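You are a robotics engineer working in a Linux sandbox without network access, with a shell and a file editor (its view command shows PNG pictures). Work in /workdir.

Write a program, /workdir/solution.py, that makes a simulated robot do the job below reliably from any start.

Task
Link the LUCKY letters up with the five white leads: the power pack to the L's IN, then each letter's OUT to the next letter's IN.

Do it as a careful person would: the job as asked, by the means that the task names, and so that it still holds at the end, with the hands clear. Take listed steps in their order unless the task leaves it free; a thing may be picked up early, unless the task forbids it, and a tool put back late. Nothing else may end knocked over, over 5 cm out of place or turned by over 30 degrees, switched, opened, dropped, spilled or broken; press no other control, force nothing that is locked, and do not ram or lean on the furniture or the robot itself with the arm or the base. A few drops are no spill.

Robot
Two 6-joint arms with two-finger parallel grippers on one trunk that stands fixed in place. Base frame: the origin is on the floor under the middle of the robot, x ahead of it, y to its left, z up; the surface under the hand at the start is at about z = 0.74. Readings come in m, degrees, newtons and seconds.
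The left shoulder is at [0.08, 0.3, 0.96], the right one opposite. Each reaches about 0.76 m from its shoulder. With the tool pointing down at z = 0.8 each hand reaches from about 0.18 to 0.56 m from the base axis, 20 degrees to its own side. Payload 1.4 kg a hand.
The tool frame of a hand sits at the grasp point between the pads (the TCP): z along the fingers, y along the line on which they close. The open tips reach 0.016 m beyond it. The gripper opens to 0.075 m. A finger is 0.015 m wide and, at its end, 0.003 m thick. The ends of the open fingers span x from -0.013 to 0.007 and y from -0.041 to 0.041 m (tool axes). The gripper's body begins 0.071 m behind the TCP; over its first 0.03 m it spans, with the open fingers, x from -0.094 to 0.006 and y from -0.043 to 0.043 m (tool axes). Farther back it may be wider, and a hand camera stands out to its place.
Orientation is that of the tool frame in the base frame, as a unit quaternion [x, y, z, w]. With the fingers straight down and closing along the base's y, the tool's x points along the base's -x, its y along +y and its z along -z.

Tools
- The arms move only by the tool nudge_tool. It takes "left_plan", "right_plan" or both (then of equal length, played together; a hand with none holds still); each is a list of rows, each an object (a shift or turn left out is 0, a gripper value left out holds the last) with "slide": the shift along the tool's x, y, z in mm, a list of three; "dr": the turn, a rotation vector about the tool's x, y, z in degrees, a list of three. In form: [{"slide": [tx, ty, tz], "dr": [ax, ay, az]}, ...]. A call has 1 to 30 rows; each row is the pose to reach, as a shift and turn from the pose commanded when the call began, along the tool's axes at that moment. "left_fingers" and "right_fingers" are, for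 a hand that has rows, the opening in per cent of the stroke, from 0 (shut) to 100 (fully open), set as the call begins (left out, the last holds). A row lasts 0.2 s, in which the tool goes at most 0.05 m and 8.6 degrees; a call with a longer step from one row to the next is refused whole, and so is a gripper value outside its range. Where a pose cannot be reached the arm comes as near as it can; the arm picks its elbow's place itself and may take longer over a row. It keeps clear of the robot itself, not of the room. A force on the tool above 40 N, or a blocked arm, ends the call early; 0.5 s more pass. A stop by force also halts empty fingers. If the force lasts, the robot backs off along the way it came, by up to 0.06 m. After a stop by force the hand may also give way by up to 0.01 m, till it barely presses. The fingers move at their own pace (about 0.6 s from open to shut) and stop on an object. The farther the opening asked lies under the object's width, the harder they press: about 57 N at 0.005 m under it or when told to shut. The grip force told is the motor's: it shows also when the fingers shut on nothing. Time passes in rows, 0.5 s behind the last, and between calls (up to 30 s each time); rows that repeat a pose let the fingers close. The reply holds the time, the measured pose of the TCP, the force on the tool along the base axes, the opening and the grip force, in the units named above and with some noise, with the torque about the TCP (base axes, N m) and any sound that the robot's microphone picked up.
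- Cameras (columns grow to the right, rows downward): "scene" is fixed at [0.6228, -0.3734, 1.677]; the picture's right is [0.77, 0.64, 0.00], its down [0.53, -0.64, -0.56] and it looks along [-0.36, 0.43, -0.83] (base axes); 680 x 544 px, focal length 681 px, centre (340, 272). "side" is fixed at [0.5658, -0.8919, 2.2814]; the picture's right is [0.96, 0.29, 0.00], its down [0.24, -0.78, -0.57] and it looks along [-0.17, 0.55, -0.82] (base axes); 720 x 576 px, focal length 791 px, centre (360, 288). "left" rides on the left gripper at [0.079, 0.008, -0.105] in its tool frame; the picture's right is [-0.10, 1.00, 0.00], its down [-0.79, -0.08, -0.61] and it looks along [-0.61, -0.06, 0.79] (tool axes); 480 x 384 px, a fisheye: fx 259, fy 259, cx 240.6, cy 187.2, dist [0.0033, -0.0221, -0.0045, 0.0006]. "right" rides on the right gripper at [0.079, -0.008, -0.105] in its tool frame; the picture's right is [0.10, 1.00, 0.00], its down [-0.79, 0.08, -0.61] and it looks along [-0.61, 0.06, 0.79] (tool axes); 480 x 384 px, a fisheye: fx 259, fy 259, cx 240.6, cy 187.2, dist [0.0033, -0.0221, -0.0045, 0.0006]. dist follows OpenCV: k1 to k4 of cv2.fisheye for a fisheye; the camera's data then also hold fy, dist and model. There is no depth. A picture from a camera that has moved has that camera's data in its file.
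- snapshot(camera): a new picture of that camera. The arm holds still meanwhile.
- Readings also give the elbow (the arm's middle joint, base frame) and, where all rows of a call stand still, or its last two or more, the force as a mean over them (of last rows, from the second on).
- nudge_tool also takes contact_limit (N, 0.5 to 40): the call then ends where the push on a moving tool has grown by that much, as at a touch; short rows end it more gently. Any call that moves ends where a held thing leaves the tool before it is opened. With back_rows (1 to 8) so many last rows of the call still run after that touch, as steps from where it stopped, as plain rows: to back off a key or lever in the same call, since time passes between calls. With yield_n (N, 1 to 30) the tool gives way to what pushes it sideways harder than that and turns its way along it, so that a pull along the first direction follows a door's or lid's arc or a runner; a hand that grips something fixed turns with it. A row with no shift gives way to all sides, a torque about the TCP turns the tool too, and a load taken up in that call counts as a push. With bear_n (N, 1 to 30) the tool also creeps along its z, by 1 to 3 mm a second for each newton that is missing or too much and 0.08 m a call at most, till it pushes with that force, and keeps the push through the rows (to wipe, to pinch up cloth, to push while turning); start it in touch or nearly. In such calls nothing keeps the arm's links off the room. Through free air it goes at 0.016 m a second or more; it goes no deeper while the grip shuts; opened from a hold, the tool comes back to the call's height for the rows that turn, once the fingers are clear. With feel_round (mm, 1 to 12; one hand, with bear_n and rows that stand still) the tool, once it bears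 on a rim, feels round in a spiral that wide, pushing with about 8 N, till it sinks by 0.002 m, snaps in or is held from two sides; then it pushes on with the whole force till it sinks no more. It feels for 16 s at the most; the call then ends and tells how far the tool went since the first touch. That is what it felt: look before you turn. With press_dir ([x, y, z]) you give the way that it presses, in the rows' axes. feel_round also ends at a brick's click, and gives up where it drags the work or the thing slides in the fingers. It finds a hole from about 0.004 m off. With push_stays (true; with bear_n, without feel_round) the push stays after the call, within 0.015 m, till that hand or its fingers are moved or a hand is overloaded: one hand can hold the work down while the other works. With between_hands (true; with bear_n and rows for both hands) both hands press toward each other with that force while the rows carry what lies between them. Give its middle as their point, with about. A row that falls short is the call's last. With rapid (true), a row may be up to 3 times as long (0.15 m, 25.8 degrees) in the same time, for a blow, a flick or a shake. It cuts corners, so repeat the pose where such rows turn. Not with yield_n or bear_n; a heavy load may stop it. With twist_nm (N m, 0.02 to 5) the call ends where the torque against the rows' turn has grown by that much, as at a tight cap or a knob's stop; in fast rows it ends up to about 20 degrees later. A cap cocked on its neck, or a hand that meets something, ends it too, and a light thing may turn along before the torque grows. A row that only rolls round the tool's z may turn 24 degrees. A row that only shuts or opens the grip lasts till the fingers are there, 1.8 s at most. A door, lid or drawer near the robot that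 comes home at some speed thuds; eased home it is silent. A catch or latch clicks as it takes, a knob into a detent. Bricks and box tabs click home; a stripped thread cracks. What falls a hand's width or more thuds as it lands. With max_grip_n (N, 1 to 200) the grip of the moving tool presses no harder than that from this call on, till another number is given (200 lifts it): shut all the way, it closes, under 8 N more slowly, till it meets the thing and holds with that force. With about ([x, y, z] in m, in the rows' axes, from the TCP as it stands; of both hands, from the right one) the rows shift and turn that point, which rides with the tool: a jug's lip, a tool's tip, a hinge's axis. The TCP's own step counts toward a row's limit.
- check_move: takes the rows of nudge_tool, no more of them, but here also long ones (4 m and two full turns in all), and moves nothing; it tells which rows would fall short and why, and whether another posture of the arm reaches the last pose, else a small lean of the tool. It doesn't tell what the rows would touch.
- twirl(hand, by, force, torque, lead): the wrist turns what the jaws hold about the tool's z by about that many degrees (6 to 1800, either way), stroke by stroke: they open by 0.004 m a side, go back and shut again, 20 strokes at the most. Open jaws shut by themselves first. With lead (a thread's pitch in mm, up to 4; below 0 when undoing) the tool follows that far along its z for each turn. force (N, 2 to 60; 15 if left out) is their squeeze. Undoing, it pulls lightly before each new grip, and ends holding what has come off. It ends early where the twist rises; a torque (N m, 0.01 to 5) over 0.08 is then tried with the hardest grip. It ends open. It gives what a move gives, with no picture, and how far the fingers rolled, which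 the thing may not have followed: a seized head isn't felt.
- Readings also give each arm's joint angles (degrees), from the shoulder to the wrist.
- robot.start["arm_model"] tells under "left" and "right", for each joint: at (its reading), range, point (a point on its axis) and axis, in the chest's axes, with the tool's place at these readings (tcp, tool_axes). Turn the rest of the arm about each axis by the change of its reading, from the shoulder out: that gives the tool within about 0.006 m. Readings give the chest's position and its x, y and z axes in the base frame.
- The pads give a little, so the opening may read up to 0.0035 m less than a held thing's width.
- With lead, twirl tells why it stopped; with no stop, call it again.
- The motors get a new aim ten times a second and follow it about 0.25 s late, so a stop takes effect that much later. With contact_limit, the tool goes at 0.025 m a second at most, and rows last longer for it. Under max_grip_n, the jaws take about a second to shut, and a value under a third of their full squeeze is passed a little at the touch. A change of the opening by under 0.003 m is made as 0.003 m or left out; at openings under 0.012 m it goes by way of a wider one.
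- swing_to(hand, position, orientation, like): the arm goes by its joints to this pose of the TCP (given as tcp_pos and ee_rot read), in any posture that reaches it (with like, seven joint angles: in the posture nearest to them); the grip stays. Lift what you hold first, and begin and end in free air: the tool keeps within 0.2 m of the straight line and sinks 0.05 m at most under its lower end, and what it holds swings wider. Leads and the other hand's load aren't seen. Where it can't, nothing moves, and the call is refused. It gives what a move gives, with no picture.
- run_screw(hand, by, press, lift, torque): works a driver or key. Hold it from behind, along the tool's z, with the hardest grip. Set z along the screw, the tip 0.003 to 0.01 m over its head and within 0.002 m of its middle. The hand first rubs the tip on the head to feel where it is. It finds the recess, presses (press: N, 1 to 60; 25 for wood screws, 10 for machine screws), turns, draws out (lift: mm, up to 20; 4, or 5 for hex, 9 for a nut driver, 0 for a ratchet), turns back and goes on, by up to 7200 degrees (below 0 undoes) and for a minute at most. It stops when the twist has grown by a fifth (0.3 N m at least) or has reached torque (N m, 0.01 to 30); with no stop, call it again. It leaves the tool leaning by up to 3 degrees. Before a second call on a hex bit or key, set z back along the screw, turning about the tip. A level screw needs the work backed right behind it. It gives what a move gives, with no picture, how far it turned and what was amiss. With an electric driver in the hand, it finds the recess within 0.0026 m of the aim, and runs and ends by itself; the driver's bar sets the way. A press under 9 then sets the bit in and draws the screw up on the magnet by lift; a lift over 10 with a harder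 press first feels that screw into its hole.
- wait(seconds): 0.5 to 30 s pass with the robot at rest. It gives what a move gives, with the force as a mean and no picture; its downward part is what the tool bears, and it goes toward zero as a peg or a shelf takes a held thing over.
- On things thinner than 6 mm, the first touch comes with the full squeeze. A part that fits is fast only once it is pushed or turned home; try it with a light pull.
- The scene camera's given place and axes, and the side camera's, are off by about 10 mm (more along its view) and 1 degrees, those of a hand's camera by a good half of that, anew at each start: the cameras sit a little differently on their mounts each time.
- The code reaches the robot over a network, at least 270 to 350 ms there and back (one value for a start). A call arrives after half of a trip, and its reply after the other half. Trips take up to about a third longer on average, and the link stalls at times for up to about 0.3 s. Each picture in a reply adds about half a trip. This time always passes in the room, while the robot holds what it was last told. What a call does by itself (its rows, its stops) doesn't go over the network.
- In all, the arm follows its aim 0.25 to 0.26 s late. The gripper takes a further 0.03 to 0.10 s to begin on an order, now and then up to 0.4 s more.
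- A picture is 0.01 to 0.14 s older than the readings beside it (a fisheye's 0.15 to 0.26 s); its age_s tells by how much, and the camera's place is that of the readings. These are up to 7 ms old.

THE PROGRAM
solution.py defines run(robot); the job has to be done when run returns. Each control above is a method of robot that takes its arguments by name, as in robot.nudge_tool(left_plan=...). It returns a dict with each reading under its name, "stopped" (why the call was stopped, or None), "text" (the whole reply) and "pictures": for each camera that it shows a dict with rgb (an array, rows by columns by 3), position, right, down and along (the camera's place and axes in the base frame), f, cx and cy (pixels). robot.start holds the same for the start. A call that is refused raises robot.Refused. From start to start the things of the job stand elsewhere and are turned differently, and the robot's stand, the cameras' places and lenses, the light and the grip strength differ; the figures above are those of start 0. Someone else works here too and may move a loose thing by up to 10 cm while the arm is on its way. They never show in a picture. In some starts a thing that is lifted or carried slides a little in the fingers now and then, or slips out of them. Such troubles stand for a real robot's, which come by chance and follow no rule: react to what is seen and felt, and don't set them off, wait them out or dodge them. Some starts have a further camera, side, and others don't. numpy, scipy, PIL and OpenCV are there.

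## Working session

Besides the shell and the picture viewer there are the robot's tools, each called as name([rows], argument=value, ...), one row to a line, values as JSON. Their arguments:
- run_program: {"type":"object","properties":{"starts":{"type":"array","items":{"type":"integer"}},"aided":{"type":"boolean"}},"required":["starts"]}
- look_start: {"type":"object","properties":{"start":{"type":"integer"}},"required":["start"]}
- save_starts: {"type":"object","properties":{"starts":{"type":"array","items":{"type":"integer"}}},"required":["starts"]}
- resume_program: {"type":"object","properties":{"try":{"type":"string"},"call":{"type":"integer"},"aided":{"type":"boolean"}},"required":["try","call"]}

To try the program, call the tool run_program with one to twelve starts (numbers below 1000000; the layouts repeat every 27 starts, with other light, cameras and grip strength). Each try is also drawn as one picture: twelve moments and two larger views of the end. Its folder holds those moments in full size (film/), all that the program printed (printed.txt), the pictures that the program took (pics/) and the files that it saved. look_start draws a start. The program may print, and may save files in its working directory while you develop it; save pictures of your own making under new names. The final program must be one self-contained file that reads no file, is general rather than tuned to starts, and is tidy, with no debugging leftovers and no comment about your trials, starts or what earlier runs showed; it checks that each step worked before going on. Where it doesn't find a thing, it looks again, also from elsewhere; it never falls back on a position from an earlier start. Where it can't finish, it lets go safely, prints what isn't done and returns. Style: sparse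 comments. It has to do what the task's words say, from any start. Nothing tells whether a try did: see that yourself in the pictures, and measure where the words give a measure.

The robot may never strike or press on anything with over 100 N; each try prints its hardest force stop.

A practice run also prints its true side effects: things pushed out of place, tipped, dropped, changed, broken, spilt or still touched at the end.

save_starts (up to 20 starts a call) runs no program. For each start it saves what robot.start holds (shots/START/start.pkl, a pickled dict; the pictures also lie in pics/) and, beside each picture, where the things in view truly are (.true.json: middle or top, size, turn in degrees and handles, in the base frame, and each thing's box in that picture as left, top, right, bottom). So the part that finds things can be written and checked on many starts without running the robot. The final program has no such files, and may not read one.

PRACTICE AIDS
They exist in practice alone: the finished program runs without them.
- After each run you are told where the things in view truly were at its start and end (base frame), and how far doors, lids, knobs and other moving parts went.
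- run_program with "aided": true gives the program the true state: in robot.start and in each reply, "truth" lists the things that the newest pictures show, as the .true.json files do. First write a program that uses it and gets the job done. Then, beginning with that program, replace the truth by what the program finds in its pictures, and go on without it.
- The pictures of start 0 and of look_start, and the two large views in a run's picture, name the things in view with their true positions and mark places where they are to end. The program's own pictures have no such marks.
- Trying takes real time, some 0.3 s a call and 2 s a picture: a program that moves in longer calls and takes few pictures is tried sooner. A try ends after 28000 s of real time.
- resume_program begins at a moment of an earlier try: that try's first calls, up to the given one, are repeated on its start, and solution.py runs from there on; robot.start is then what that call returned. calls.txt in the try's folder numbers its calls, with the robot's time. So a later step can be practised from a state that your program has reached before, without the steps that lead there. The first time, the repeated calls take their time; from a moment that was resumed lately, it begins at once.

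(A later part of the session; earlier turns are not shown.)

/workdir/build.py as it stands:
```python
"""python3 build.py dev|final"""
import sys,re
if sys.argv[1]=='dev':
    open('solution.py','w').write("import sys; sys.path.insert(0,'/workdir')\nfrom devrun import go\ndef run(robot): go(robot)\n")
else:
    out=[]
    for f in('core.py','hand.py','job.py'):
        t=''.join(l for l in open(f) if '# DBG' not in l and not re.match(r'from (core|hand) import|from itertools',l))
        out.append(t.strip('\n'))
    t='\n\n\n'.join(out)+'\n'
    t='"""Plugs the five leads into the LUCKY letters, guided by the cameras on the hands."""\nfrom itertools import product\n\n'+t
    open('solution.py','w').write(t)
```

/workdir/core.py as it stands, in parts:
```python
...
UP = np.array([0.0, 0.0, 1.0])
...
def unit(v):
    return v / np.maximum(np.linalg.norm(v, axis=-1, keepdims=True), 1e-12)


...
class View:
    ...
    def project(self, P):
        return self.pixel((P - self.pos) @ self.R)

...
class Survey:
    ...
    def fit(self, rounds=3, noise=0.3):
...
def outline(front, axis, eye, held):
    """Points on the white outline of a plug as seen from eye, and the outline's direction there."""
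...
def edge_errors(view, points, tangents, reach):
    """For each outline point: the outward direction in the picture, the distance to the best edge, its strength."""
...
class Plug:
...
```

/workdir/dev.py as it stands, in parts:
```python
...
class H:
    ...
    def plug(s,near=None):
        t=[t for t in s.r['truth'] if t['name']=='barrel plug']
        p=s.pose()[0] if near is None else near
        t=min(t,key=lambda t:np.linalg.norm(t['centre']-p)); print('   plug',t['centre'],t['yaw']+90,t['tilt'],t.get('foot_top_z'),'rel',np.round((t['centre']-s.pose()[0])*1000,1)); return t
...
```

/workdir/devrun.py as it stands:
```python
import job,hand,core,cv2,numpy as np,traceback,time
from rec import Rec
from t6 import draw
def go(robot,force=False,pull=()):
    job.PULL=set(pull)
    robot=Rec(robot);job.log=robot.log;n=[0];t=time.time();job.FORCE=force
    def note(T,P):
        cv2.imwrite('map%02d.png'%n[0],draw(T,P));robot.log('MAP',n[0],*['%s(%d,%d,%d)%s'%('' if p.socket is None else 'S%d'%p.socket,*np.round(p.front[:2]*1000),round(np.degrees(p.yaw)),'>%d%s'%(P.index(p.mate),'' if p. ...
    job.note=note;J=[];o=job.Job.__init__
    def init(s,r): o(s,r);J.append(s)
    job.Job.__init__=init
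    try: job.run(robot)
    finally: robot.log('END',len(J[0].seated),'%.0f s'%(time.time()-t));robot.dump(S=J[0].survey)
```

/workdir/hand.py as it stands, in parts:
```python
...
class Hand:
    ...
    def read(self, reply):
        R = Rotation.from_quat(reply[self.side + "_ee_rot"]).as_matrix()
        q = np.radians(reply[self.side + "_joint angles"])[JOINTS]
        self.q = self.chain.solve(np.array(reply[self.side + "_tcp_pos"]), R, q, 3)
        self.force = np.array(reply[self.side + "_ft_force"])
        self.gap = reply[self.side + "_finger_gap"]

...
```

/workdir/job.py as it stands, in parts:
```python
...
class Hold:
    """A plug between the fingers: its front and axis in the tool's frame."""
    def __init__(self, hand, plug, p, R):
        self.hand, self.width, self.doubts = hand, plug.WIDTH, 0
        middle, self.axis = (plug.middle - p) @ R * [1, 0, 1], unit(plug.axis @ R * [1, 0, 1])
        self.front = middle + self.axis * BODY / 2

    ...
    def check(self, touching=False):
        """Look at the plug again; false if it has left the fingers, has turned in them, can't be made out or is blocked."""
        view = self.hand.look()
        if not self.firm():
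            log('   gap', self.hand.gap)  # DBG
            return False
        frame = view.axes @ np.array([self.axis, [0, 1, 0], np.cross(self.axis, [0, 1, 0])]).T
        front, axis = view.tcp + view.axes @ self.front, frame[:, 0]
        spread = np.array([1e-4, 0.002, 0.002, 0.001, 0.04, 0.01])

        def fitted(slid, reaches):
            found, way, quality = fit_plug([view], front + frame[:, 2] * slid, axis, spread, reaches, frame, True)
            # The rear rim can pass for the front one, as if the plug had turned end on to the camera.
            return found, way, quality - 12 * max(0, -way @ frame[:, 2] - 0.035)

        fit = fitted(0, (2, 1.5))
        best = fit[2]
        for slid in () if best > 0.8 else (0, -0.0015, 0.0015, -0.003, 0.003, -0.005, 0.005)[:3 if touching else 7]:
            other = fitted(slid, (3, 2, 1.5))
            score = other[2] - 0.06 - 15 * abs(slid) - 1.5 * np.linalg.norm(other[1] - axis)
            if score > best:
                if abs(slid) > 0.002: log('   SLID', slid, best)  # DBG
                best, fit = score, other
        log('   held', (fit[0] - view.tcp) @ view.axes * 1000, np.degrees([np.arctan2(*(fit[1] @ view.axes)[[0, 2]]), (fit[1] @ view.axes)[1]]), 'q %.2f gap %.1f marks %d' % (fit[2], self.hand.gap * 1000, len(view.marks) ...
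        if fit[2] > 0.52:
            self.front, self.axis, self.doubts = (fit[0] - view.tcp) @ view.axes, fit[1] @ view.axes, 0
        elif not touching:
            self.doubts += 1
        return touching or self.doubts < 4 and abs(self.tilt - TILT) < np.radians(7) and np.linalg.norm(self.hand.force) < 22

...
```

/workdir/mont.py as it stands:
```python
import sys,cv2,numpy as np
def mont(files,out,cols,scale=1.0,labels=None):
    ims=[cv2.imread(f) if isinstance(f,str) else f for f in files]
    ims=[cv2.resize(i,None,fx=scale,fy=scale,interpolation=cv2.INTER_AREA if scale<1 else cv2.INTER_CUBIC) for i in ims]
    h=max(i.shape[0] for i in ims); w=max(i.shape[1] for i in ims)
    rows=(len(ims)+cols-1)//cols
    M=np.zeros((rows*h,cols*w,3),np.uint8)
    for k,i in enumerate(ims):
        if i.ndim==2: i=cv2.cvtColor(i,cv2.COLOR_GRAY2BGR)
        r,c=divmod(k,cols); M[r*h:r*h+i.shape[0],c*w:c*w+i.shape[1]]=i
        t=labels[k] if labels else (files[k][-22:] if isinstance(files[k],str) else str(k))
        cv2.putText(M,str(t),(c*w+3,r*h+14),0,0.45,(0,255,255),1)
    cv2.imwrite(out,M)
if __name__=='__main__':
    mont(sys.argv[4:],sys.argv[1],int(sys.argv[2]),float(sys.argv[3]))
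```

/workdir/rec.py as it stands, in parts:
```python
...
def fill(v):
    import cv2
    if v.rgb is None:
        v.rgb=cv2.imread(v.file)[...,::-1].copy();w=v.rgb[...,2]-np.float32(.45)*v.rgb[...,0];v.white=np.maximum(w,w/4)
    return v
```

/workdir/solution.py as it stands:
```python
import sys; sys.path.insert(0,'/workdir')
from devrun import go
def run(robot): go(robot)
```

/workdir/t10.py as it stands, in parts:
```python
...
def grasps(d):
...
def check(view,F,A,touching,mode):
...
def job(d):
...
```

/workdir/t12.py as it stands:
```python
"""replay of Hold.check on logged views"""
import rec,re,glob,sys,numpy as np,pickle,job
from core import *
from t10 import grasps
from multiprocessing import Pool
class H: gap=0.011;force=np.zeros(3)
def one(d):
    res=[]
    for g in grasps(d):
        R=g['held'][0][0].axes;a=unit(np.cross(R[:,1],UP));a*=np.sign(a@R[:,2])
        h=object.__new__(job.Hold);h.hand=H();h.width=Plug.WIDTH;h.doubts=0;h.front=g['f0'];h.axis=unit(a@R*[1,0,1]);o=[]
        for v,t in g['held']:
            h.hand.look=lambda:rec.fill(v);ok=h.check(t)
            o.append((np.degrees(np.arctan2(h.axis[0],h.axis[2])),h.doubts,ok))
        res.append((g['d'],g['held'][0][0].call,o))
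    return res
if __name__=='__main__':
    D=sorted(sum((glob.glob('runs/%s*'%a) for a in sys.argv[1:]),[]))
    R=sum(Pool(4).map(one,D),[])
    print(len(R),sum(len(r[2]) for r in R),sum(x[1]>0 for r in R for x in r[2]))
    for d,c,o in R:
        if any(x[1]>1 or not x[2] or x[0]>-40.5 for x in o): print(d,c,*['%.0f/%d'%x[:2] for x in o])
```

View /workdir/v/a.png

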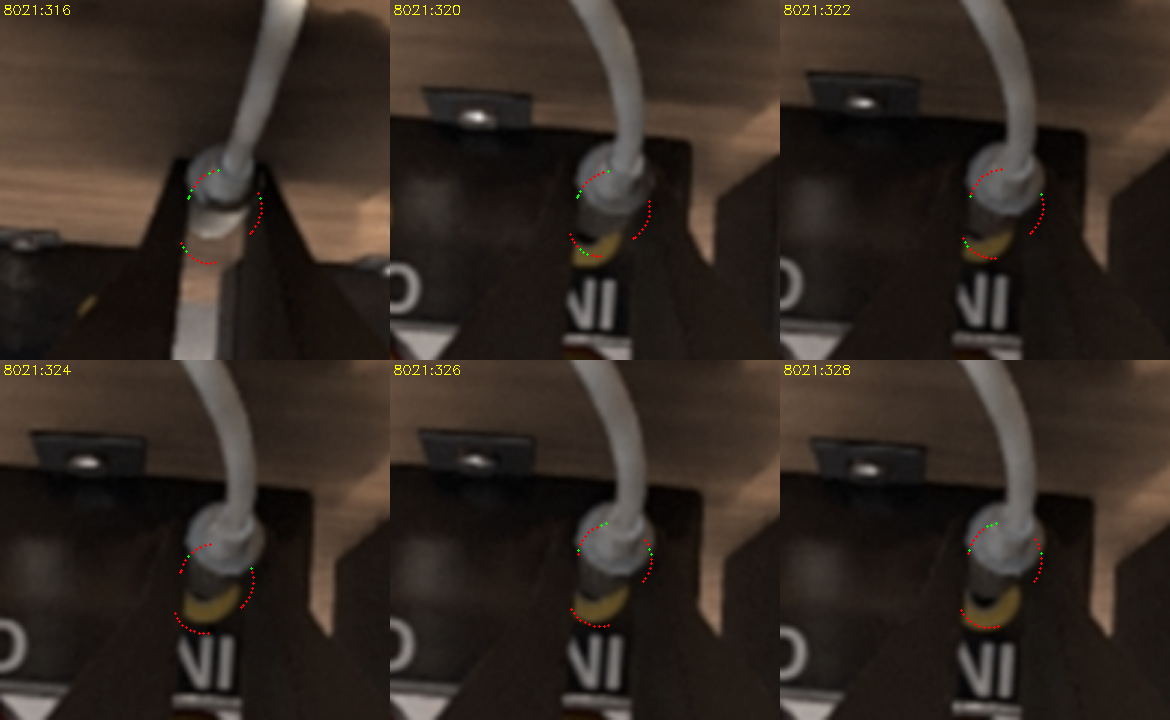

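```bash
cd /workdir && cat > t13.py <<'E'
"""replay Hold.check on one grasp and draw the accepted outline: t13.py runDir firstCall"""
import rec,sys,numpy as np,cv2,job
from core import *
from t10 import grasps
from t12 import H
from mont import mont
d,c=sys.argv[1],int(sys.argv[2])
g=[g for g in grasps(d) if g['held'][0][0].call==c][0]
R=g['held'][0][0].axes;a=unit(np.cross(R[:,1],UP));a*=np.sign(a@R[:,2])
h=object.__new__(job.Hold);h.hand=H();h.width=Plug.WIDTH;h.doubts=0;h.front=g['f0'];h.axis=unit(a@R*[1,0,1]);ims=[];lab=[]
job.log=print
for v,t in g['held'][:6]:
    h.hand.look=lambda:rec.fill(v);h.check(t)
    P,T=outline(v.tcp+v.axes@h.front,v.axes@h.axis,v.pos,True);n,e,s=edge_errors(v,P,T,1.5)
    x0,y0,x1,y1=225,135,275,200;z=7
    for src in (np.clip(v.rgb[y0:y1,x0:x1,::-1]*1.8,0,255).astype(np.uint8),np.repeat(np.clip(v.white[y0:y1,x0:x1,None]*3+30,0,255),3,2).astype(np.uint8)):
        im=cv2.resize(src,None,fx=z,fy=z,interpolation=cv2.INTER_CUBIC)
        for uv,ee,ss in zip(v.project(P),e,s):
            cv2.circle(im,tuple(((uv-[x0,y0]+.5)*z).round().astype(int).tolist()),2,(0,255,0) if ss>3 and abs(ee)<.9 else (0,0,255),-1)
        ims.append(im);lab.append(str(v.call))
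mont(ims,'v/a.png',4,1,lab)
E
python3 t13.py runs/023_start8021 316
```

```text
   held [-11.83   0.07  23.65] [-43.48   0.22] q 0.61 gap 11.0 marks 5
   held [-12.22   0.01  23.26] [-44.76  -0.08] q 0.75 gap 11.0 marks 6
   held [-11.79  -0.02  23.68] [-44.56  -0.08] q 0.40 gap 11.0 marks 7
   held [-13.03   0.07  22.37] [-49.58  -0.38] q 0.79 gap 11.0 marks 7
   held [-13.37  -0.12  21.96] [-50.24  -0.51] q 0.67 gap 11.0 marks 7
   held [-13.8   -0.11  21.42] [-52.53  -0.63] q 0.83 gap 11.0 marks 7
```

View /workdir/v/a.png

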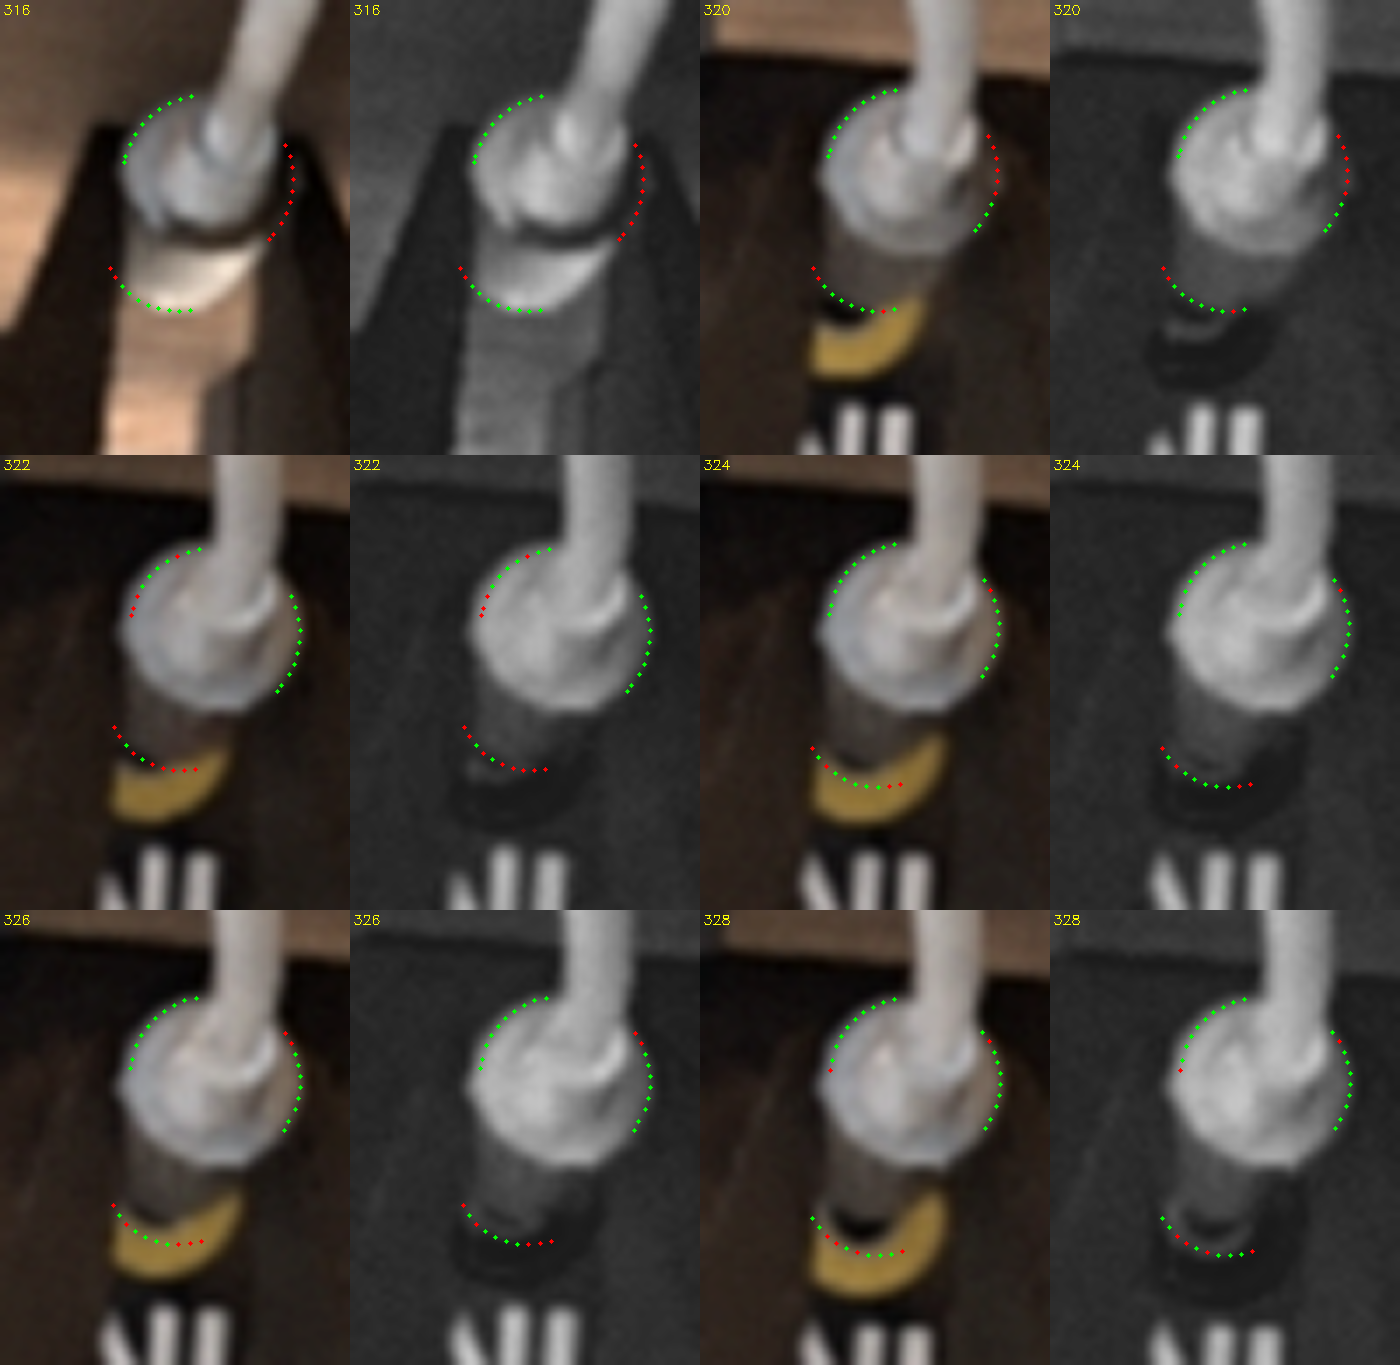

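```bash
cd /workdir && python3 - <<'E'
t=open('job.py').read()
t=t.replace('''        self.hand, self.width, self.doubts = hand, plug.WIDTH, 0
''','''        self.hand, self.width, self.doubts, self.seen = hand, plug.WIDTH, 0, False
''')
t=t.replace('''            # The rear rim can pass for the front one, as if the plug had turned end on to the camera.
            return found, way, quality - 12 * max(0, -way @ frame[:, 2] - 0.035)
''','''            # The plug's rear rim or the socket's can pass for its front, as if it had turned in the fingers.
            turn = way @ frame[:, 2]
            return found, way, quality - 12 * max(0, -turn - 0.035, self.seen * turn - 0.035)
''')
t=t.replace('''            self.front, self.axis, self.doubts = (fit[0] - view.tcp) @ view.axes, fit[1] @ view.axes, 0
''','''            self.front, self.axis = (fit[0] - view.tcp) @ view.axes, fit[1] @ view.axes
            self.doubts, self.seen = 0, True
''')
open('job.py','w').write(t)
E
sed -i 's/h.doubts=0;/h.doubts=0;h.seen=False;/' t12.py t13.py
sed -i "s/D=sorted(sum((glob.glob('runs\/%s\*'%a) for a in sys.argv\[1:\]),\[\]))/D=[d for d in sorted(sum((glob.glob('runs\/%s*'%a) for a in sys.argv[1:]),[])) if glob.glob(d+'\/log.pkl')]/; s/Pool(4)/Pool(2)/; s/x\[0\]>-40.5 for/x[0]>-40.5 or x[0]<-49 for/" t12.py
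time python3 t12.py 018_start34 018_start36 018_start37 019 020 021 023
```

```text
270 2733 20
018_start34 358 -42/0 -42/0 -42/0 -43/0 -43/1 -41/0 -38/0 -38/0 -38/0
018_start34 465 -41/0 -41/0 -41/0 -40/0
018_start34 492 -42/0 -42/0 -42/0 -38/0 -38/0 -38/0 -38/0 -38/0
018_start34 535 -45/1 -45/2 -45/3 -45/4
019_start20 359 -55/0 -54/0 -53/0 -53/0 -52/0 -52/0 -52/0 -52/0 -52/0
020_start23 874 -38/0 -39/0 -38/0
021_start18 50 -41/0 -41/1 -43/0 -44/0 -45/0 -45/0 -47/0 -49/0 -51/0 -51/0 -51/0
021_start18 477 -44/0 -46/0 -46/0 -46/1 -45/0 -44/0 -46/0 -45/0 -45/0 -45/0 -45/0 -45/0 -45/0 -45/0 -45/0 -45/0 -45/0 -44/0 -45/0 -45/0 -45/0 -45/0 -43/0 -43/0 -42/0 -42/0 -38/0 -38/0
023_start3006 415 -42/0 -40/0 -41/0 -41/0 -40/0 -40/0 -41/0 -41/0
023_start8021 48 -45/1 -45/2 -45/3 -47/0 -47/0 -45/0 -45/0 -45/0
023_start8021 316 -43/0 -45/0 -45/1 -45/2 -45/3 -45/0
real	0m17.749s
user	0m33.345s
sys	0m1.378s
```

```bash
cd /workdir && grep -n "SLID\|LOST\|SHORT" -B3 -A4 runs/023_start{3006,9024,10027,11030,6015}/out.txt | cut -c14-200 | head -120; grep -n "socket [01] " runs/023_start11030/out.txt
```

```text
t3006/out.txt-246-[320]    held [-9.58 -0.38 20.7 ] [-43.87  -0.5 ] q 0.69 gap 11.2 marks 8
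t3006/out.txt-247-[325]    held [-9.47 -0.44 20.8 ] [-43.71  -0.83] q 0.88 gap 11.2 marks 7
t3006/out.txt-248-[325]   run up
t3006/out.txt:249:[327]    SLID 0.003 0.7858893
t3006/out.txt-250-[327]    held [-9.29 -0.88 20.96] [-44.1   -0.86] q 0.91 gap 11.2 marks 6
t3006/out.txt-251-[327]   tip [-10.39  -1.38  -0.61] [-6.4 -4.5  1. ]
t3006/out.txt-252-[327]   run up
t3006/out.txt-253-[329]    held [-10.2   -0.42  20.07] [-45.34  -0.99] q 0.78 gap 11.2 marks 6

t9024/out.txt-3-    [ 0.89  0.5   0.23  2.68  2.17  0.48 -0.22 -0.1   0.36] [ 1.26  0.26  0.93  7.34 -0.16 -0.14]
t9024/out.txt-4-[38] MAP 0 (309,141,37)>4 (418,76,-12)>2 (409,29,-11)>1 (389,-55,-10) (338,102,37)>0
t9024/out.txt-5-[38] direct 0 [309.17 141.05 746.11] yaw 37 left turn 0 strain 0.61
t9024/out.txt:6:[40] SHORT n: row 1 (row 1: the arm would meet the robot's body; short by 0.01 m and 1.0 degrees)
t9024/out.txt-7-[46] MAP 1 (310,141,37)>3 (421,75,-10)>2 (409,29,-11)>1 (338,102,37)>0 (387,-56,-12)
t9024/out.txt-8-[46] direct 0 [309.51 141.29 746.11] yaw 37 left turn 0 strain inf
t9024/out.txt-9-[46] DETOUR Plug [309.51 141.29 746.11] left [ 0. 15.  0.] [459.42 204.01 746.1 ]
t9024/out.txt-10-[49]   over [-0.36 -2.91 38.44] refit [0.26 0.65 1.07] 1.0 6

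t9024/out.txt-31-[100]    held [-9.58  0.92 21.01] [-43.77  -0.11] q 0.83 gap 11.0 marks 4
t9024/out.txt-32-[105]    held [-9.49  0.28 21.07] [-44.3    0.01] q 0.87 gap 11.0 marks 6
t9024/out.txt-33-[105]   run up
t9024/out.txt:34:[107]    SLID 0.003 0.75
t9024/out.txt-35-[107]    held [-10.     0.47  20.55] [-44.58   0.17] q 0.87 gap 11.0 marks 6
t9024/out.txt-36-[107]   tip [-8.44 -2.07  1.46] [-6.1  0.3  1.7]
t9024/out.txt-37-[107]   run up
t9024/out.txt-38-[109]    held [-9.95  0.62 20.59] [-43.79  -0.05] q 0.90 gap 11.0 marks 6

t9024/out.txt-408-[495]   over [-1.72  0.01 -1.01] refit [ 0.04 -0.03 -0.07] 0.7720026 3
t9024/out.txt-409-[496]   down [-3.87 -0.31  0.22] [-1.5  1.2  7. ]
t9024/out.txt-410-[497]   shut [-1.95  0.39  0.99] [-10.67   0.    22.39] 0.011
t9024/out.txt:411:[498]    SLID -0.003 0.5656057
t9024/out.txt-412-[498]    held [-11.01   0.34  22.05] [-45.35  -0.33] q 0.71 gap 11.0 marks 3
t9024/out.txt-413-[503]    held [-11.43  -0.88  21.62] [-44.09  -0.21] q 1.00 gap 11.0 marks 4
t9024/out.txt-414-[503]   run up
t9024/out.txt-415-[505]    held [-10.56  -0.32  22.45] [-43.53  -0.37] q 1.00 gap 11.0 marks 3

t10027/out.txt-238-[294] direct 5 [428.41 -95.92 746.1 ] yaw -52 right turn 0 strain 0.68
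t10027/out.txt-239-[297]   over [ 0.43 -2.83 37.33] refit [-0.35  0.4  -0.27] 0.95940596 7
t10027/out.txt-240-[299]   over [-4.62 -2.8  -3.76] refit [-0.02  0.4   0.52] 0.422198 6
t10027/out.txt:241:[301]   LOST 0.7 (array([-0.05, -0.71, -0.21]), np.float32(0.34371647))
t10027/out.txt-242-[308]   socket 3 out -0.8 q 0.91 [ 0.41 -0.08] dy -0.09
t10027/out.txt-243-[308]   socket 4 out -0.5 q 1.00 [0.18 0.04] dy -0.04
t10027/out.txt-244-[308] MAP 9 S4(523,-6,0)>2 (472,-114,-6)>3 (428,-96,-52)>0 (468,-162,-6)>1 (446,-205,19)>5 (467,-248,26)>4
t10027/out.txt-245-[308] direct 5 [428.42 -95.91 746.09] yaw -52 right turn 0 strain 0.68

t11030/out.txt-80-[121]   socket 1 out 0.7 q 1.00 [0.06 0.1 ] dy -0.08
t11030/out.txt-81-[121] MAP 3 (380,-115,-19)>2 (332,6,15)>3 (398,-71,-20)>0 (319,52,15)>1
t11030/out.txt-82-[121] direct 2 [318.77  52.46 746.1 ] yaw 15 left turn 20 strain 1.44
t11030/out.txt:83:[123] SHORT n: row 1 (row 1: the arm would meet the robot's body; short by 0.011 m and 0.0 degrees)
t11030/out.txt-84-[129]   socket 1 out 0.5 q 1.00 [0.15 0.14] dy -0.08
t11030/out.txt-85-[129] MAP 4 (332,6,16)>3 (380,-115,-19)>2 (396,-69,-19)>1 (319,53,15)>0
t11030/out.txt-86-[129] direct 2 [318.88  52.69 746.1 ] yaw 15 right turn 28 strain 3.23
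t11030/out.txt-87-[133]   over [-0.13 -3.03 35.28] refit [-1.13  0.14  0.82] 1.0 6

t6015/out.txt-283-[330]   socket 9 out -1.4 q 0.46 [-0.09  0.05] dy 0.15
t6015/out.txt-284-[330] MAP 9 (353,-166,11)>1 (344,-118,11)>0 (403,-244,-11)>3 (395,-291,-9)>2
t6015/out.txt-285-[330] direct 6 [ 344.1  -118.28  746.1 ] yaw 11 right turn 10 strain 1.09
t6015/out.txt:286:[332] SHORT n: row 1 (row 1: the arm would meet the robot's body; short by 0.008 m and 1.0 degrees)
t6015/out.txt-287-[338]   socket 5 out -0.8 q 0.94 [-0.11 -0.  ] dy -0.10
t6015/out.txt-288-[338]   socket 8 out -0.7 q 0.46 [0.03 0.04] dy 0.08
t6015/out.txt-289-[338] MAP 10 (353,-166,11)>1 (344,-119,10)>0 (403,-244,-9)>3 (395,-291,-10)>2
t6015/out.txt-290-[338] direct 6 [ 344.24 -118.59  746.09] yaw 10 left turn 0 strain 3.10
39:[78]   socket 0 out -0.6 q 1.00 [-0.21  0.19] dy -0.03
76:[117]   socket 0 out -0.3 q 1.00 [-0.13  0.15] dy -0.03
77:[117]   socket 1 out 0.6 q 1.00 [-0.09  0.23] dy 0.05
80:[121]   socket 1 out 0.7 q 1.00 [0.06 0.1 ] dy -0.08
84:[129]   socket 1 out 0.5 q 1.00 [0.15 0.14] dy -0.08
133:[180]   socket 1 out 0.5 q 1.00 [-0.06  0.19] dy -0.08
174:[223]   socket 1 out 0.8 q 1.00 [-0.01  0.24] dy -0.08
452:[512]   socket 0 out -0.5 q 1.00 [-0.26  0.09] dy -0.03
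453:[512]   socket 1 out 0.4 q 1.00 [0.   0.11] dy 0.05
457:[516]   socket 0 out 1.4 q 1.00 [-0.56 -0.08] dy -0.16
458:[516]   socket 1 out 0.8 q 1.00 [-0.25  0.29] dy -0.08
```

```bash
cd /workdir && sed -n 55,79p runs/023_start11030/out.txt | cut -c1-150; for d in runs/023*; do echo -n "$d $(grep -c SNAP $d/out.txt); "; done; echo; sed -n 4,30p runs/023_start8021/out.txt | cut -c1-150
```

```text
[97]    held [-11.19   1.17  22.78] [-43.78  -0.32] q 0.93 gap 10.8 marks 7
[97]   tip [-4.26 -0.15  0.23] [-4.1  1.4  3.1]
[99]    held [-12.28   0.92  21.72] [-46.29  -0.48] q 0.97 gap 10.8 marks 6
[99]   tip [-1.99  0.16  0.06] [-5.1  2.   3. ]
[101]    held [-12.27   0.56  21.72] [-46.24  -0.62] q 0.96 gap 10.8 marks 6
[101]   tip [-1.21  0.01  0.08] [-8.3  2.   5.1]
[101]   tip [-1.21  0.01  0.08] [-8.3  2.   5.1]
[101]   press 2
[103]    held [-12.21   0.48  21.79] [-46.54  -0.78] q 0.97 gap 10.8 marks 6
[103]   tip [-0.84 -0.14  0.07] [-8.2  1.6  3.6]
[103]   press 6
[105]    held [-12.36   0.81  21.62] [-46.22  -0.56] q 0.96 gap 10.8 marks 6
[105]   tip [-0.38  0.07  0.17] [-10.2   0.8   1.5]
[105]   press 11
[106]   tip [1.65 0.19 0.97] [-11.9   0.3   1.6]
[106]   press 16
[107]   tip [4.28 0.3  1.69] [-18.6   1.1   0.5]
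[107]   press 20
[108]   tip [8.62 0.57 2.37] [-24.5   2.9   2.9]
[108]   press 23
[109]   SNAP
[117]   socket 0 out -0.3 q 1.00 [-0.13  0.15] dy -0.03
[117]   socket 1 out 0.6 q 1.00 [-0.09  0.23] dy 0.05
[117] MAP 2 S0(469,205,0)>1 S1(468,122,0)>0 (332,4,13)>4 (399,-72,-20) (319,52,15)>2
[117] LINK 0 [(0, 1, True), (1, 0, True)]
runs/023_start1000 10; runs/023_start10027 10; runs/023_start11030 10; runs/023_start12033 9; runs/023_start2003 9; runs/023_start3006 10; runs/023_start4009 10; runs/023_start5012 10; runs/023_start6015 10; runs/023_start7018 10; runs/023_start8021 10; runs/023_start9024 10; 
[38] MAP 0 (335,163,-16)>2 (388,-55,-11) (348,209,-16)>0 (383,47,25)>4 (361,90,27)>3
[38] direct 1 [335.3  162.56 746.1 ] yaw -16 left turn -20 strain 1.61
[41]   over [-4.62  1.93 32.67] refit TIPPED [-0.64 -0.01  1.18] -1.0 0.8333333 5
[43]   over [-5.03  1.05 -4.33] refit [-0.03  1.24  0.68] 0.63269734 5
[45]   over [-0.08  0.    1.28] refit [-0.23 -1.21 -0.76] 0.70943177 5
[46]   down [-2.44  0.98 -0.22] [-3.4  0.6 11.8]
[47]   shut [-2.46  0.18 -0.  ] [-11.99   0.    22.44] 0.0109
[48]    held [-11.89   0.57  22.52] [-41.87  -0.01] q 0.35 gap 10.9 marks 4
[52]    held [-12.18   0.32  22.26] [-44.26   0.01] q 0.49 gap 10.9 marks 9
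[52]   run up
[54]    held [-12.2    0.67  22.23] [-44.01   0.06] q 0.45 gap 10.9 marks 7
[54]   tip [-8.78  0.66 -0.81] [-5.6  1.9  2.2]
[54]   tip [-8.78  0.66 -0.81] [-5.6  1.9  2.2]
[56]    held [-12.52  -1.16  21.9 ] [-46.69   0.09] q 0.54 gap 10.9 marks 7
[56]   tip [-4.21 -0.98  1.11] [-6.5  1.5  2.4]
[58]    held [-12.33  -1.03  22.1 ] [-45.67   0.16] q 0.46 gap 10.9 marks 7
[58]   tip [-4.35 -1.16  0.81] [-7.2  1.4  3.8]
[60]    held [-12.4    0.61  22.02] [-44.77   0.02] q 0.51 gap 10.9 marks 7
[60]   tip [-3.24 -0.82  0.74] [-8.7  2.2  6.6]
[60]   tip [-3.24 -0.82  0.74] [-8.7  2.2  6.6]
[60]   press 2
[62]    held [-12.4   -0.62  22.03] [-44.9    0.14] q 0.48 gap 10.9 marks 7
[62]   tip [-3.17 -0.92  0.79] [-7.4  1.7  3.7]
[62]   press 6
[64]    held [-12.46   0.07  21.96] [-45.28  -0.04] q 0.56 gap 10.9 marks 7
[64]   tip [-2.47 -0.04  0.45] [-8.2 -0.9  1.6]
[64]   press 11
```

```bash
cd /workdir && python3 build.py final && python3 -c "import solution" && cp solution.py final_v2.py && grep -n "DBG\|log(\|note(\|open(\|RESYNC" solution.py; wc -l solution.py; awk 'length>125' solution.py | wc -l
```

```text
1213 solution.py
0
```

run_program(starts=[2003,12033,20500,31507,42514,53521])

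```text
start 2003: the program ran to its end; ended at 828 s after 527 calls; force stops 0; side effects: none; picture: runs/024_start2003/film.png
truly, at the start (base frame, m): link lead middle [0.309, 0.211, 0.743]; barrel plug middle [0.395, 0.223, 0.746], turned -98.0 degrees; barrel plug middle [0.388, 0.176, 0.746], turned -98.0 degrees; link lead middle [0.321, 0.112, 0.743]; barrel plug middle [0.407, 0.111, 0.746], turned -107.0 degrees; barrel plug middle [0.393, 0.065, 0.746], turned -107.0 degrees; link lead middle [0.363, 0.009, 0.743]; barrel plug middle [0.443, -0.024, 0.746], turned -128.0 degrees; barrel plug middle [0.413, -0.062, 0.746], turned -128.0 degrees; link lead middle [0.364, -0.185, 0.743]; barrel plug middle [0.439, -0.142, 0.746], turned -76.0 degrees; barrel plug middle [0.45, -0.188, 0.746], turned -76.0 degrees; link lead middle [0.364, -0.335, 0.743]; barrel plug middle [0.426, -0.275, 0.746], turned -62.0 degrees; barrel plug middle [0.448, -0.317, 0.746], turned -62.0 degrees; peg board middle [0.425, -0.575, 0.856], turned 0.0 degrees
truly, at the end (base frame, m): link lead middle [0.431, 0.213, 0.754]; barrel plug middle [0.511, 0.255, 0.766], turned -90.0 degrees; barrel plug middle [0.511, 0.172, 0.766], turned -90.0 degrees; link lead middle [0.43, 0.082, 0.754]; barrel plug middle [0.511, 0.118, 0.766], turned -90.0 degrees; barrel plug middle [0.511, 0.047, 0.766], turned -90.0 degrees; link lead middle [0.43, -0.043, 0.755]; barrel plug middle [0.511, -0.007, 0.766], turned -90.0 degrees; barrel plug middle [0.511, -0.078, 0.766], turned -90.0 degrees; link lead middle [0.43, -0.167, 0.755]; barrel plug middle [0.511, -0.132, 0.766], turned -90.0 degrees; barrel plug middle [0.511, -0.203, 0.766], turned -90.0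 degrees; link lead middle [0.43, -0.292, 0.755]; barrel plug middle [0.511, -0.257, 0.766], turned -90.0 degrees; barrel plug middle [0.511, -0.328, 0.766], turned -91.0 degrees; peg board middle [0.425, -0.575, 0.856], turned 0.0 degrees

start 12033: the program ran to its end; ended at 759 s after 508 calls; force stops 0; side effects: none; picture: runs/024_start12033/film.png
truly, at the start (base frame, m): link lead middle [0.311, 0.154, 0.743]; barrel plug middle [0.397, 0.16, 0.746], turned -102.0 degrees; barrel plug middle [0.387, 0.113, 0.746], turned -102.0 degrees; link lead middle [0.287, 0.063, 0.743]; barrel plug middle [0.369, 0.039, 0.746], turned -122.0 degrees; barrel plug middle [0.344, -0.001, 0.746], turned -122.0 degrees; link lead middle [0.366, -0.146, 0.743]; barrel plug middle [0.438, -0.1, 0.746], turned -73.0 degrees; barrel plug middle [0.452, -0.146, 0.746], turned -73.0 degrees; link lead middle [0.36, -0.24, 0.743]; barrel plug middle [0.439, -0.207, 0.746], turned -83.0 degrees; barrel plug middle [0.445, -0.255, 0.746], turned -83.0 degrees; link lead middle [0.295, -0.29, 0.743]; barrel plug middle [0.378, -0.316, 0.746], turned -123.0 degrees; barrel plug middle [0.351, -0.356, 0.746], turned -123.0 degrees; peg board middle [0.425, -0.625, 0.856], turned 0.0 degrees
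truly, at the end (base frame, m): link lead middle [0.431, 0.163, 0.754]; barrel plug middle [0.511, 0.205, 0.766], turned -90.0 degrees; barrel plug middle [0.511, 0.122, 0.766], turned -90.0 degrees; link lead middle [0.43, 0.032, 0.754]; barrel plug middle [0.511, 0.068, 0.766], turned -90.0 degrees; barrel plug middle [0.511, -0.003, 0.766], turned -90.0 degrees; link lead middle [0.43, -0.093, 0.754]; barrel plug middle [0.511, -0.057, 0.766], turned -89.0 degrees; barrel plug middle [0.511, -0.128, 0.766], turned -90.0 degrees; link lead middle [0.43, -0.218, 0.754]; barrel plug middle [0.511, -0.182, 0.766], turned -90.0 degrees; barrel plug middle [0.511, -0.253, 0.766], turned -90.0 degrees; link lead middle [0.43, -0.343, 0.754]; barrel plug middle [0.511, -0.307, 0.766], turned -90.0 degrees; barrel plug middle [0.511, -0.378, 0.766], turned -90.0 degrees; peg board middle [0.425, -0.625, 0.856], turned 0.0 degrees

start 20500: the program ran to its end; ended at 916 s after 576 calls; force stops 0; side effects: none; picture: runs/024_start20500/film.png
truly, at the start (base frame, m): link lead middle [0.365, 0.11, 0.743]; barrel plug middle [0.425, 0.172, 0.746], turned -59.0 degrees; barrel plug middle [0.449, 0.131, 0.746], turned -59.0 degrees; link lead middle [0.323, 0.026, 0.743]; barrel plug middle [0.407, 0.043, 0.746], turned -94.0 degrees; barrel plug middle [0.404, -0.005, 0.746], turned -94.0 degrees; link lead middle [0.266, -0.077, 0.743]; barrel plug middle [0.334, -0.025, 0.746], turned -68.0 degrees; barrel plug middle [0.352, -0.069, 0.746], turned -68.0 degrees; link lead middle [0.267, -0.162, 0.743]; barrel plug middle [0.349, -0.186, 0.746], turned -122.0 degrees; barrel plug middle [0.324, -0.226, 0.746], turned -122.0 degrees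; link lead middle [0.303, -0.259, 0.743]; barrel plug middle [0.388, -0.238, 0.746], turned -100.0 degrees; barrel plug middle [0.38, -0.285, 0.746], turned -100.0 degrees; peg board middle [0.375, -0.625, 0.856], turned 0.0 degrees
truly, at the end (base frame, m): link lead middle [0.381, 0.163, 0.754]; barrel plug middle [0.461, 0.205, 0.766], turned -90.0 degrees; barrel plug middle [0.461, 0.122, 0.766], turned -90.0 degrees; link lead middle [0.38, 0.032, 0.754]; barrel plug middle [0.461, 0.068, 0.766], turned -90.0 degrees; barrel plug middle [0.461, -0.003, 0.766], turned -90.0 degrees; link lead middle [0.38, -0.093, 0.754]; barrel plug middle [0.461, -0.057, 0.766], turned -90.0 degrees; barrel plug middle [0.461, -0.128, 0.766], turned -90.0 degrees; link lead middle [0.38, -0.218, 0.754]; barrel plug middle [0.461, -0.182, 0.766], turned -90.0 degrees; barrel plug middle [0.461, -0.253, 0.766], turned -90.0 degrees; link lead middle [0.381, -0.352, 0.753]; barrel plug middle [0.461, -0.307, 0.766], turned -90.0 degrees; barrel plug middle [0.461, -0.378, 0.765], turned -91.0 degrees; peg board middle [0.375, -0.625, 0.856], turned 0.0 degrees

start 31507: the program ran to its end; ended at 938 s after 597 calls; force stops 0; side effects: none; picture: runs/024_start31507/film.png
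truly, at the start (base frame, m): link lead middle [0.287, 0.202, 0.744]; barrel plug middle [0.362, 0.247, 0.746], turned -75.0 degrees; barrel plug middle [0.372, 0.2, 0.747], turned -75.0 degrees; link lead middle [0.357, 0.161, 0.743]; barrel plug middle [0.437, 0.129, 0.746], turned -128.0 degrees; barrel plug middle [0.408, 0.091, 0.746], turned -128.0 degrees; link lead middle [0.288, -0.055, 0.743]; barrel plug middle [0.364, -0.016, 0.746], turned -79.0 degrees; barrel plug middle [0.374, -0.063, 0.746], turned -79.0 degrees; link lead middle [0.363, -0.094, 0.743]; barrel plug middle [0.45, -0.074, 0.746], turned -103.0 degrees; barrel plug middle [0.44, -0.121, 0.746], turned -103.0 degrees; link lead middle [0.32, -0.254, 0.743]; barrel plug middle [0.406, -0.247, 0.746], turned -101.0 degrees; barrel plug middle [0.397, -0.294, 0.746], turned -101.0 degrees; peg board middle [0.425, -0.575, 0.856], turned 0.0 degrees
truly, at the end (base frame, m): link lead middle [0.431, 0.213, 0.754]; barrel plug middle [0.511, 0.255, 0.766], turned -90.0 degrees; barrel plug middle [0.511, 0.172, 0.766], turned -90.0 degrees; link lead middle [0.43, 0.082, 0.755]; barrel plug middle [0.511, 0.118, 0.766], turned -90.0 degrees; barrel plug middle [0.511, 0.047, 0.766], turned -90.0 degrees; link lead middle [0.43, -0.043, 0.754]; barrel plug middle [0.511, -0.007, 0.766], turned -90.0 degrees; barrel plug middle [0.511, -0.078, 0.766], turned -89.0 degrees; link lead middle [0.431, -0.18, 0.755]; barrel plug middle [0.511, -0.132, 0.766], turned -90.0 degrees; barrel plug middle [0.511, -0.203, 0.766], turned -90.0 degrees; link lead middle [0.43, -0.294, 0.754]; barrel plug middle [0.511, -0.257, 0.765], turned -90.0 degrees; barrel plug middle [0.511, -0.328, 0.766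], turned -90.0 degrees; peg board middle [0.425, -0.575, 0.856], turned 0.0 degrees

start 42514: the program ran to its end; ended at 883 s after 538 calls; force stops 0; side effects: none; picture: runs/024_start42514/film.png
truly, at the start (base frame, m): link lead middle [0.273, 0.23, 0.743]; barrel plug middle [0.358, 0.242, 0.746], turned -98.0 degrees; barrel plug middle [0.351, 0.194, 0.746], turned -98.0 degrees; link lead middle [0.291, 0.054, 0.743]; barrel plug middle [0.349, 0.117, 0.746], turned -59.0 degrees; barrel plug middle [0.374, 0.076, 0.746], turned -59.0 degrees; link lead middle [0.338, -0.064, 0.743]; barrel plug middle [0.421, -0.041, 0.746], turned -91.0 degrees; barrel plug middle [0.42, -0.089, 0.746], turned -91.0 degrees; link lead middle [0.325, -0.17, 0.743]; barrel plug middle [0.409, -0.149, 0.746], turned -92.0 degrees; barrel plug middle [0.407, -0.197, 0.746], turned -92.0 degrees; link lead middle [0.3, -0.305, 0.743]; barrel plug middle [0.356, -0.239, 0.746], turned -57.0 degrees; barrel plug middle [0.382, -0.28, 0.746], turned -57.0 degrees; peg board middle [0.425, -0.575, 0.856], turned 0.0 degrees
truly, at the end (base frame, m): link lead middle [0.431, 0.213, 0.754]; barrel plug middle [0.511, 0.255, 0.766], turned -90.0 degrees; barrel plug middle [0.511, 0.172, 0.766], turned -90.0 degrees; link lead middle [0.43, 0.083, 0.755]; barrel plug middle [0.511, 0.118, 0.766], turned -90.0 degrees; barrel plug middle [0.511, 0.047, 0.766], turned -90.0 degrees; link lead middle [0.43, -0.042, 0.754]; barrel plug middle [0.511, -0.007, 0.766], turned -90.0 degrees; barrel plug middle [0.511, -0.078, 0.766], turned -90.0 degrees; link lead middle [0.43, -0.168, 0.753]; barrel plug middle [0.511, -0.132, 0.765], turned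 -90.0 degrees; barrel plug middle [0.511, -0.203, 0.766], turned -90.0 degrees; link lead middle [0.43, -0.293, 0.754]; barrel plug middle [0.511, -0.257, 0.766], turned -90.0 degrees; barrel plug middle [0.511, -0.328, 0.766], turned -90.0 degrees; peg board middle [0.425, -0.575, 0.856], turned 0.0 degrees

start 53521: the program ran to its end; ended at 885 s after 573 calls; force stops 0; side effects: none; picture: runs/024_start53521/film.png
truly, at the start (base frame, m): link lead middle [0.365, 0.11, 0.743]; barrel plug middle [0.425, 0.172, 0.746], turned -59.0 degrees; barrel plug middle [0.449, 0.131, 0.746], turned -59.0 degrees; link lead middle [0.323, 0.026, 0.743]; barrel plug middle [0.407, 0.043, 0.746], turned -94.0 degrees; barrel plug middle [0.404, -0.005, 0.746], turned -94.0 degrees; link lead middle [0.266, -0.077, 0.743]; barrel plug middle [0.334, -0.025, 0.746], turned -68.0 degrees; barrel plug middle [0.352, -0.069, 0.746], turned -68.0 degrees; link lead middle [0.267, -0.162, 0.743]; barrel plug middle [0.349, -0.186, 0.746], turned -122.0 degrees; barrel plug middle [0.324, -0.226, 0.746], turned -122.0 degrees; link lead middle [0.303, -0.259, 0.743]; barrel plug middle [0.388, -0.238, 0.746], turned -100.0 degrees; barrel plug middle [0.38, -0.285, 0.746], turned -100.0 degrees; peg board middle [0.375, -0.625, 0.856], turned 0.0 degrees
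truly, at the end (base frame, m): link lead middle [0.381, 0.163, 0.754]; barrel plug middle [0.461, 0.205, 0.766], turned -90.0 degrees; barrel plug middle [0.461, 0.122, 0.766], turned -90.0 degrees; link lead middle [0.38, 0.031, 0.754]; barrel plug middle [0.461, 0.068, 0.766], turned -90.0 degrees; barrel plug middle [0.461, -0.003, 0.766], turned -90.0 degrees; link lead middle [0.38, -0.093, 0.754]; barrel plug middle [0.461, -0.057, 0.766], turned -90.0 degrees; barrel plug middle [0.461, -0.128, 0.766], turned -90.0 degrees; link lead middle [0.38, -0.218, 0.754]; barrel plug middle [0.461, -0.182, 0.766], turned -90.0 degrees; barrel plug middle [0.461, -0.253, 0.766], turned -90.0 degrees; link lead middle [0.381, -0.352, 0.753]; barrel plug middle [0.461, -0.307, 0.765], turned -91.0 degrees; barrel plug middle [0.461, -0.378, 0.766], turned -90.0 degrees; peg board middle [0.375, -0.625, 0.856], turned 0.0 degrees
```

```bash
cd /workdir && cmp solution.py final_v2.py && echo same; for d in runs/024*; do echo "$d printed: [$(cat $d/printed.txt)]"; done; head -5 runs/024_start20500/calls.txt | cut -c1-200; python3 -c "print([s%27 for s in (2003,12033,20500,31507,42514,53521)])"
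python3 - <<'E'
import glob,cv2,numpy as np
ims=[]
for d in sorted(glob.glob('/workdir/runs/024*')):
    im=cv2.imread(d+'/film.png')[600:1000,70:570].copy();cv2.putText(im,d.split('start')[1],(5,20),0,.7,(0,255,255),2);ims.append(im)
cv2.imwrite('/workdir/v/a.png',np.vstack([np.hstack(ims[:3]),np.hstack(ims[3:])]))
E
```

```text
same
runs/024_start12033 printed: []
runs/024_start2003 printed: []
runs/024_start20500 printed: []
runs/024_start31507 printed: []
runs/024_start42514 printed: []
runs/024_start53521 printed: []
1 1.9 s nudge_tool
2 2.2 s snapshot
3 4.8 s nudge_tool
4 5.2 s snapshot
5 7.8 s nudge_tool
[5, 18, 7, 25, 16, 7]
```

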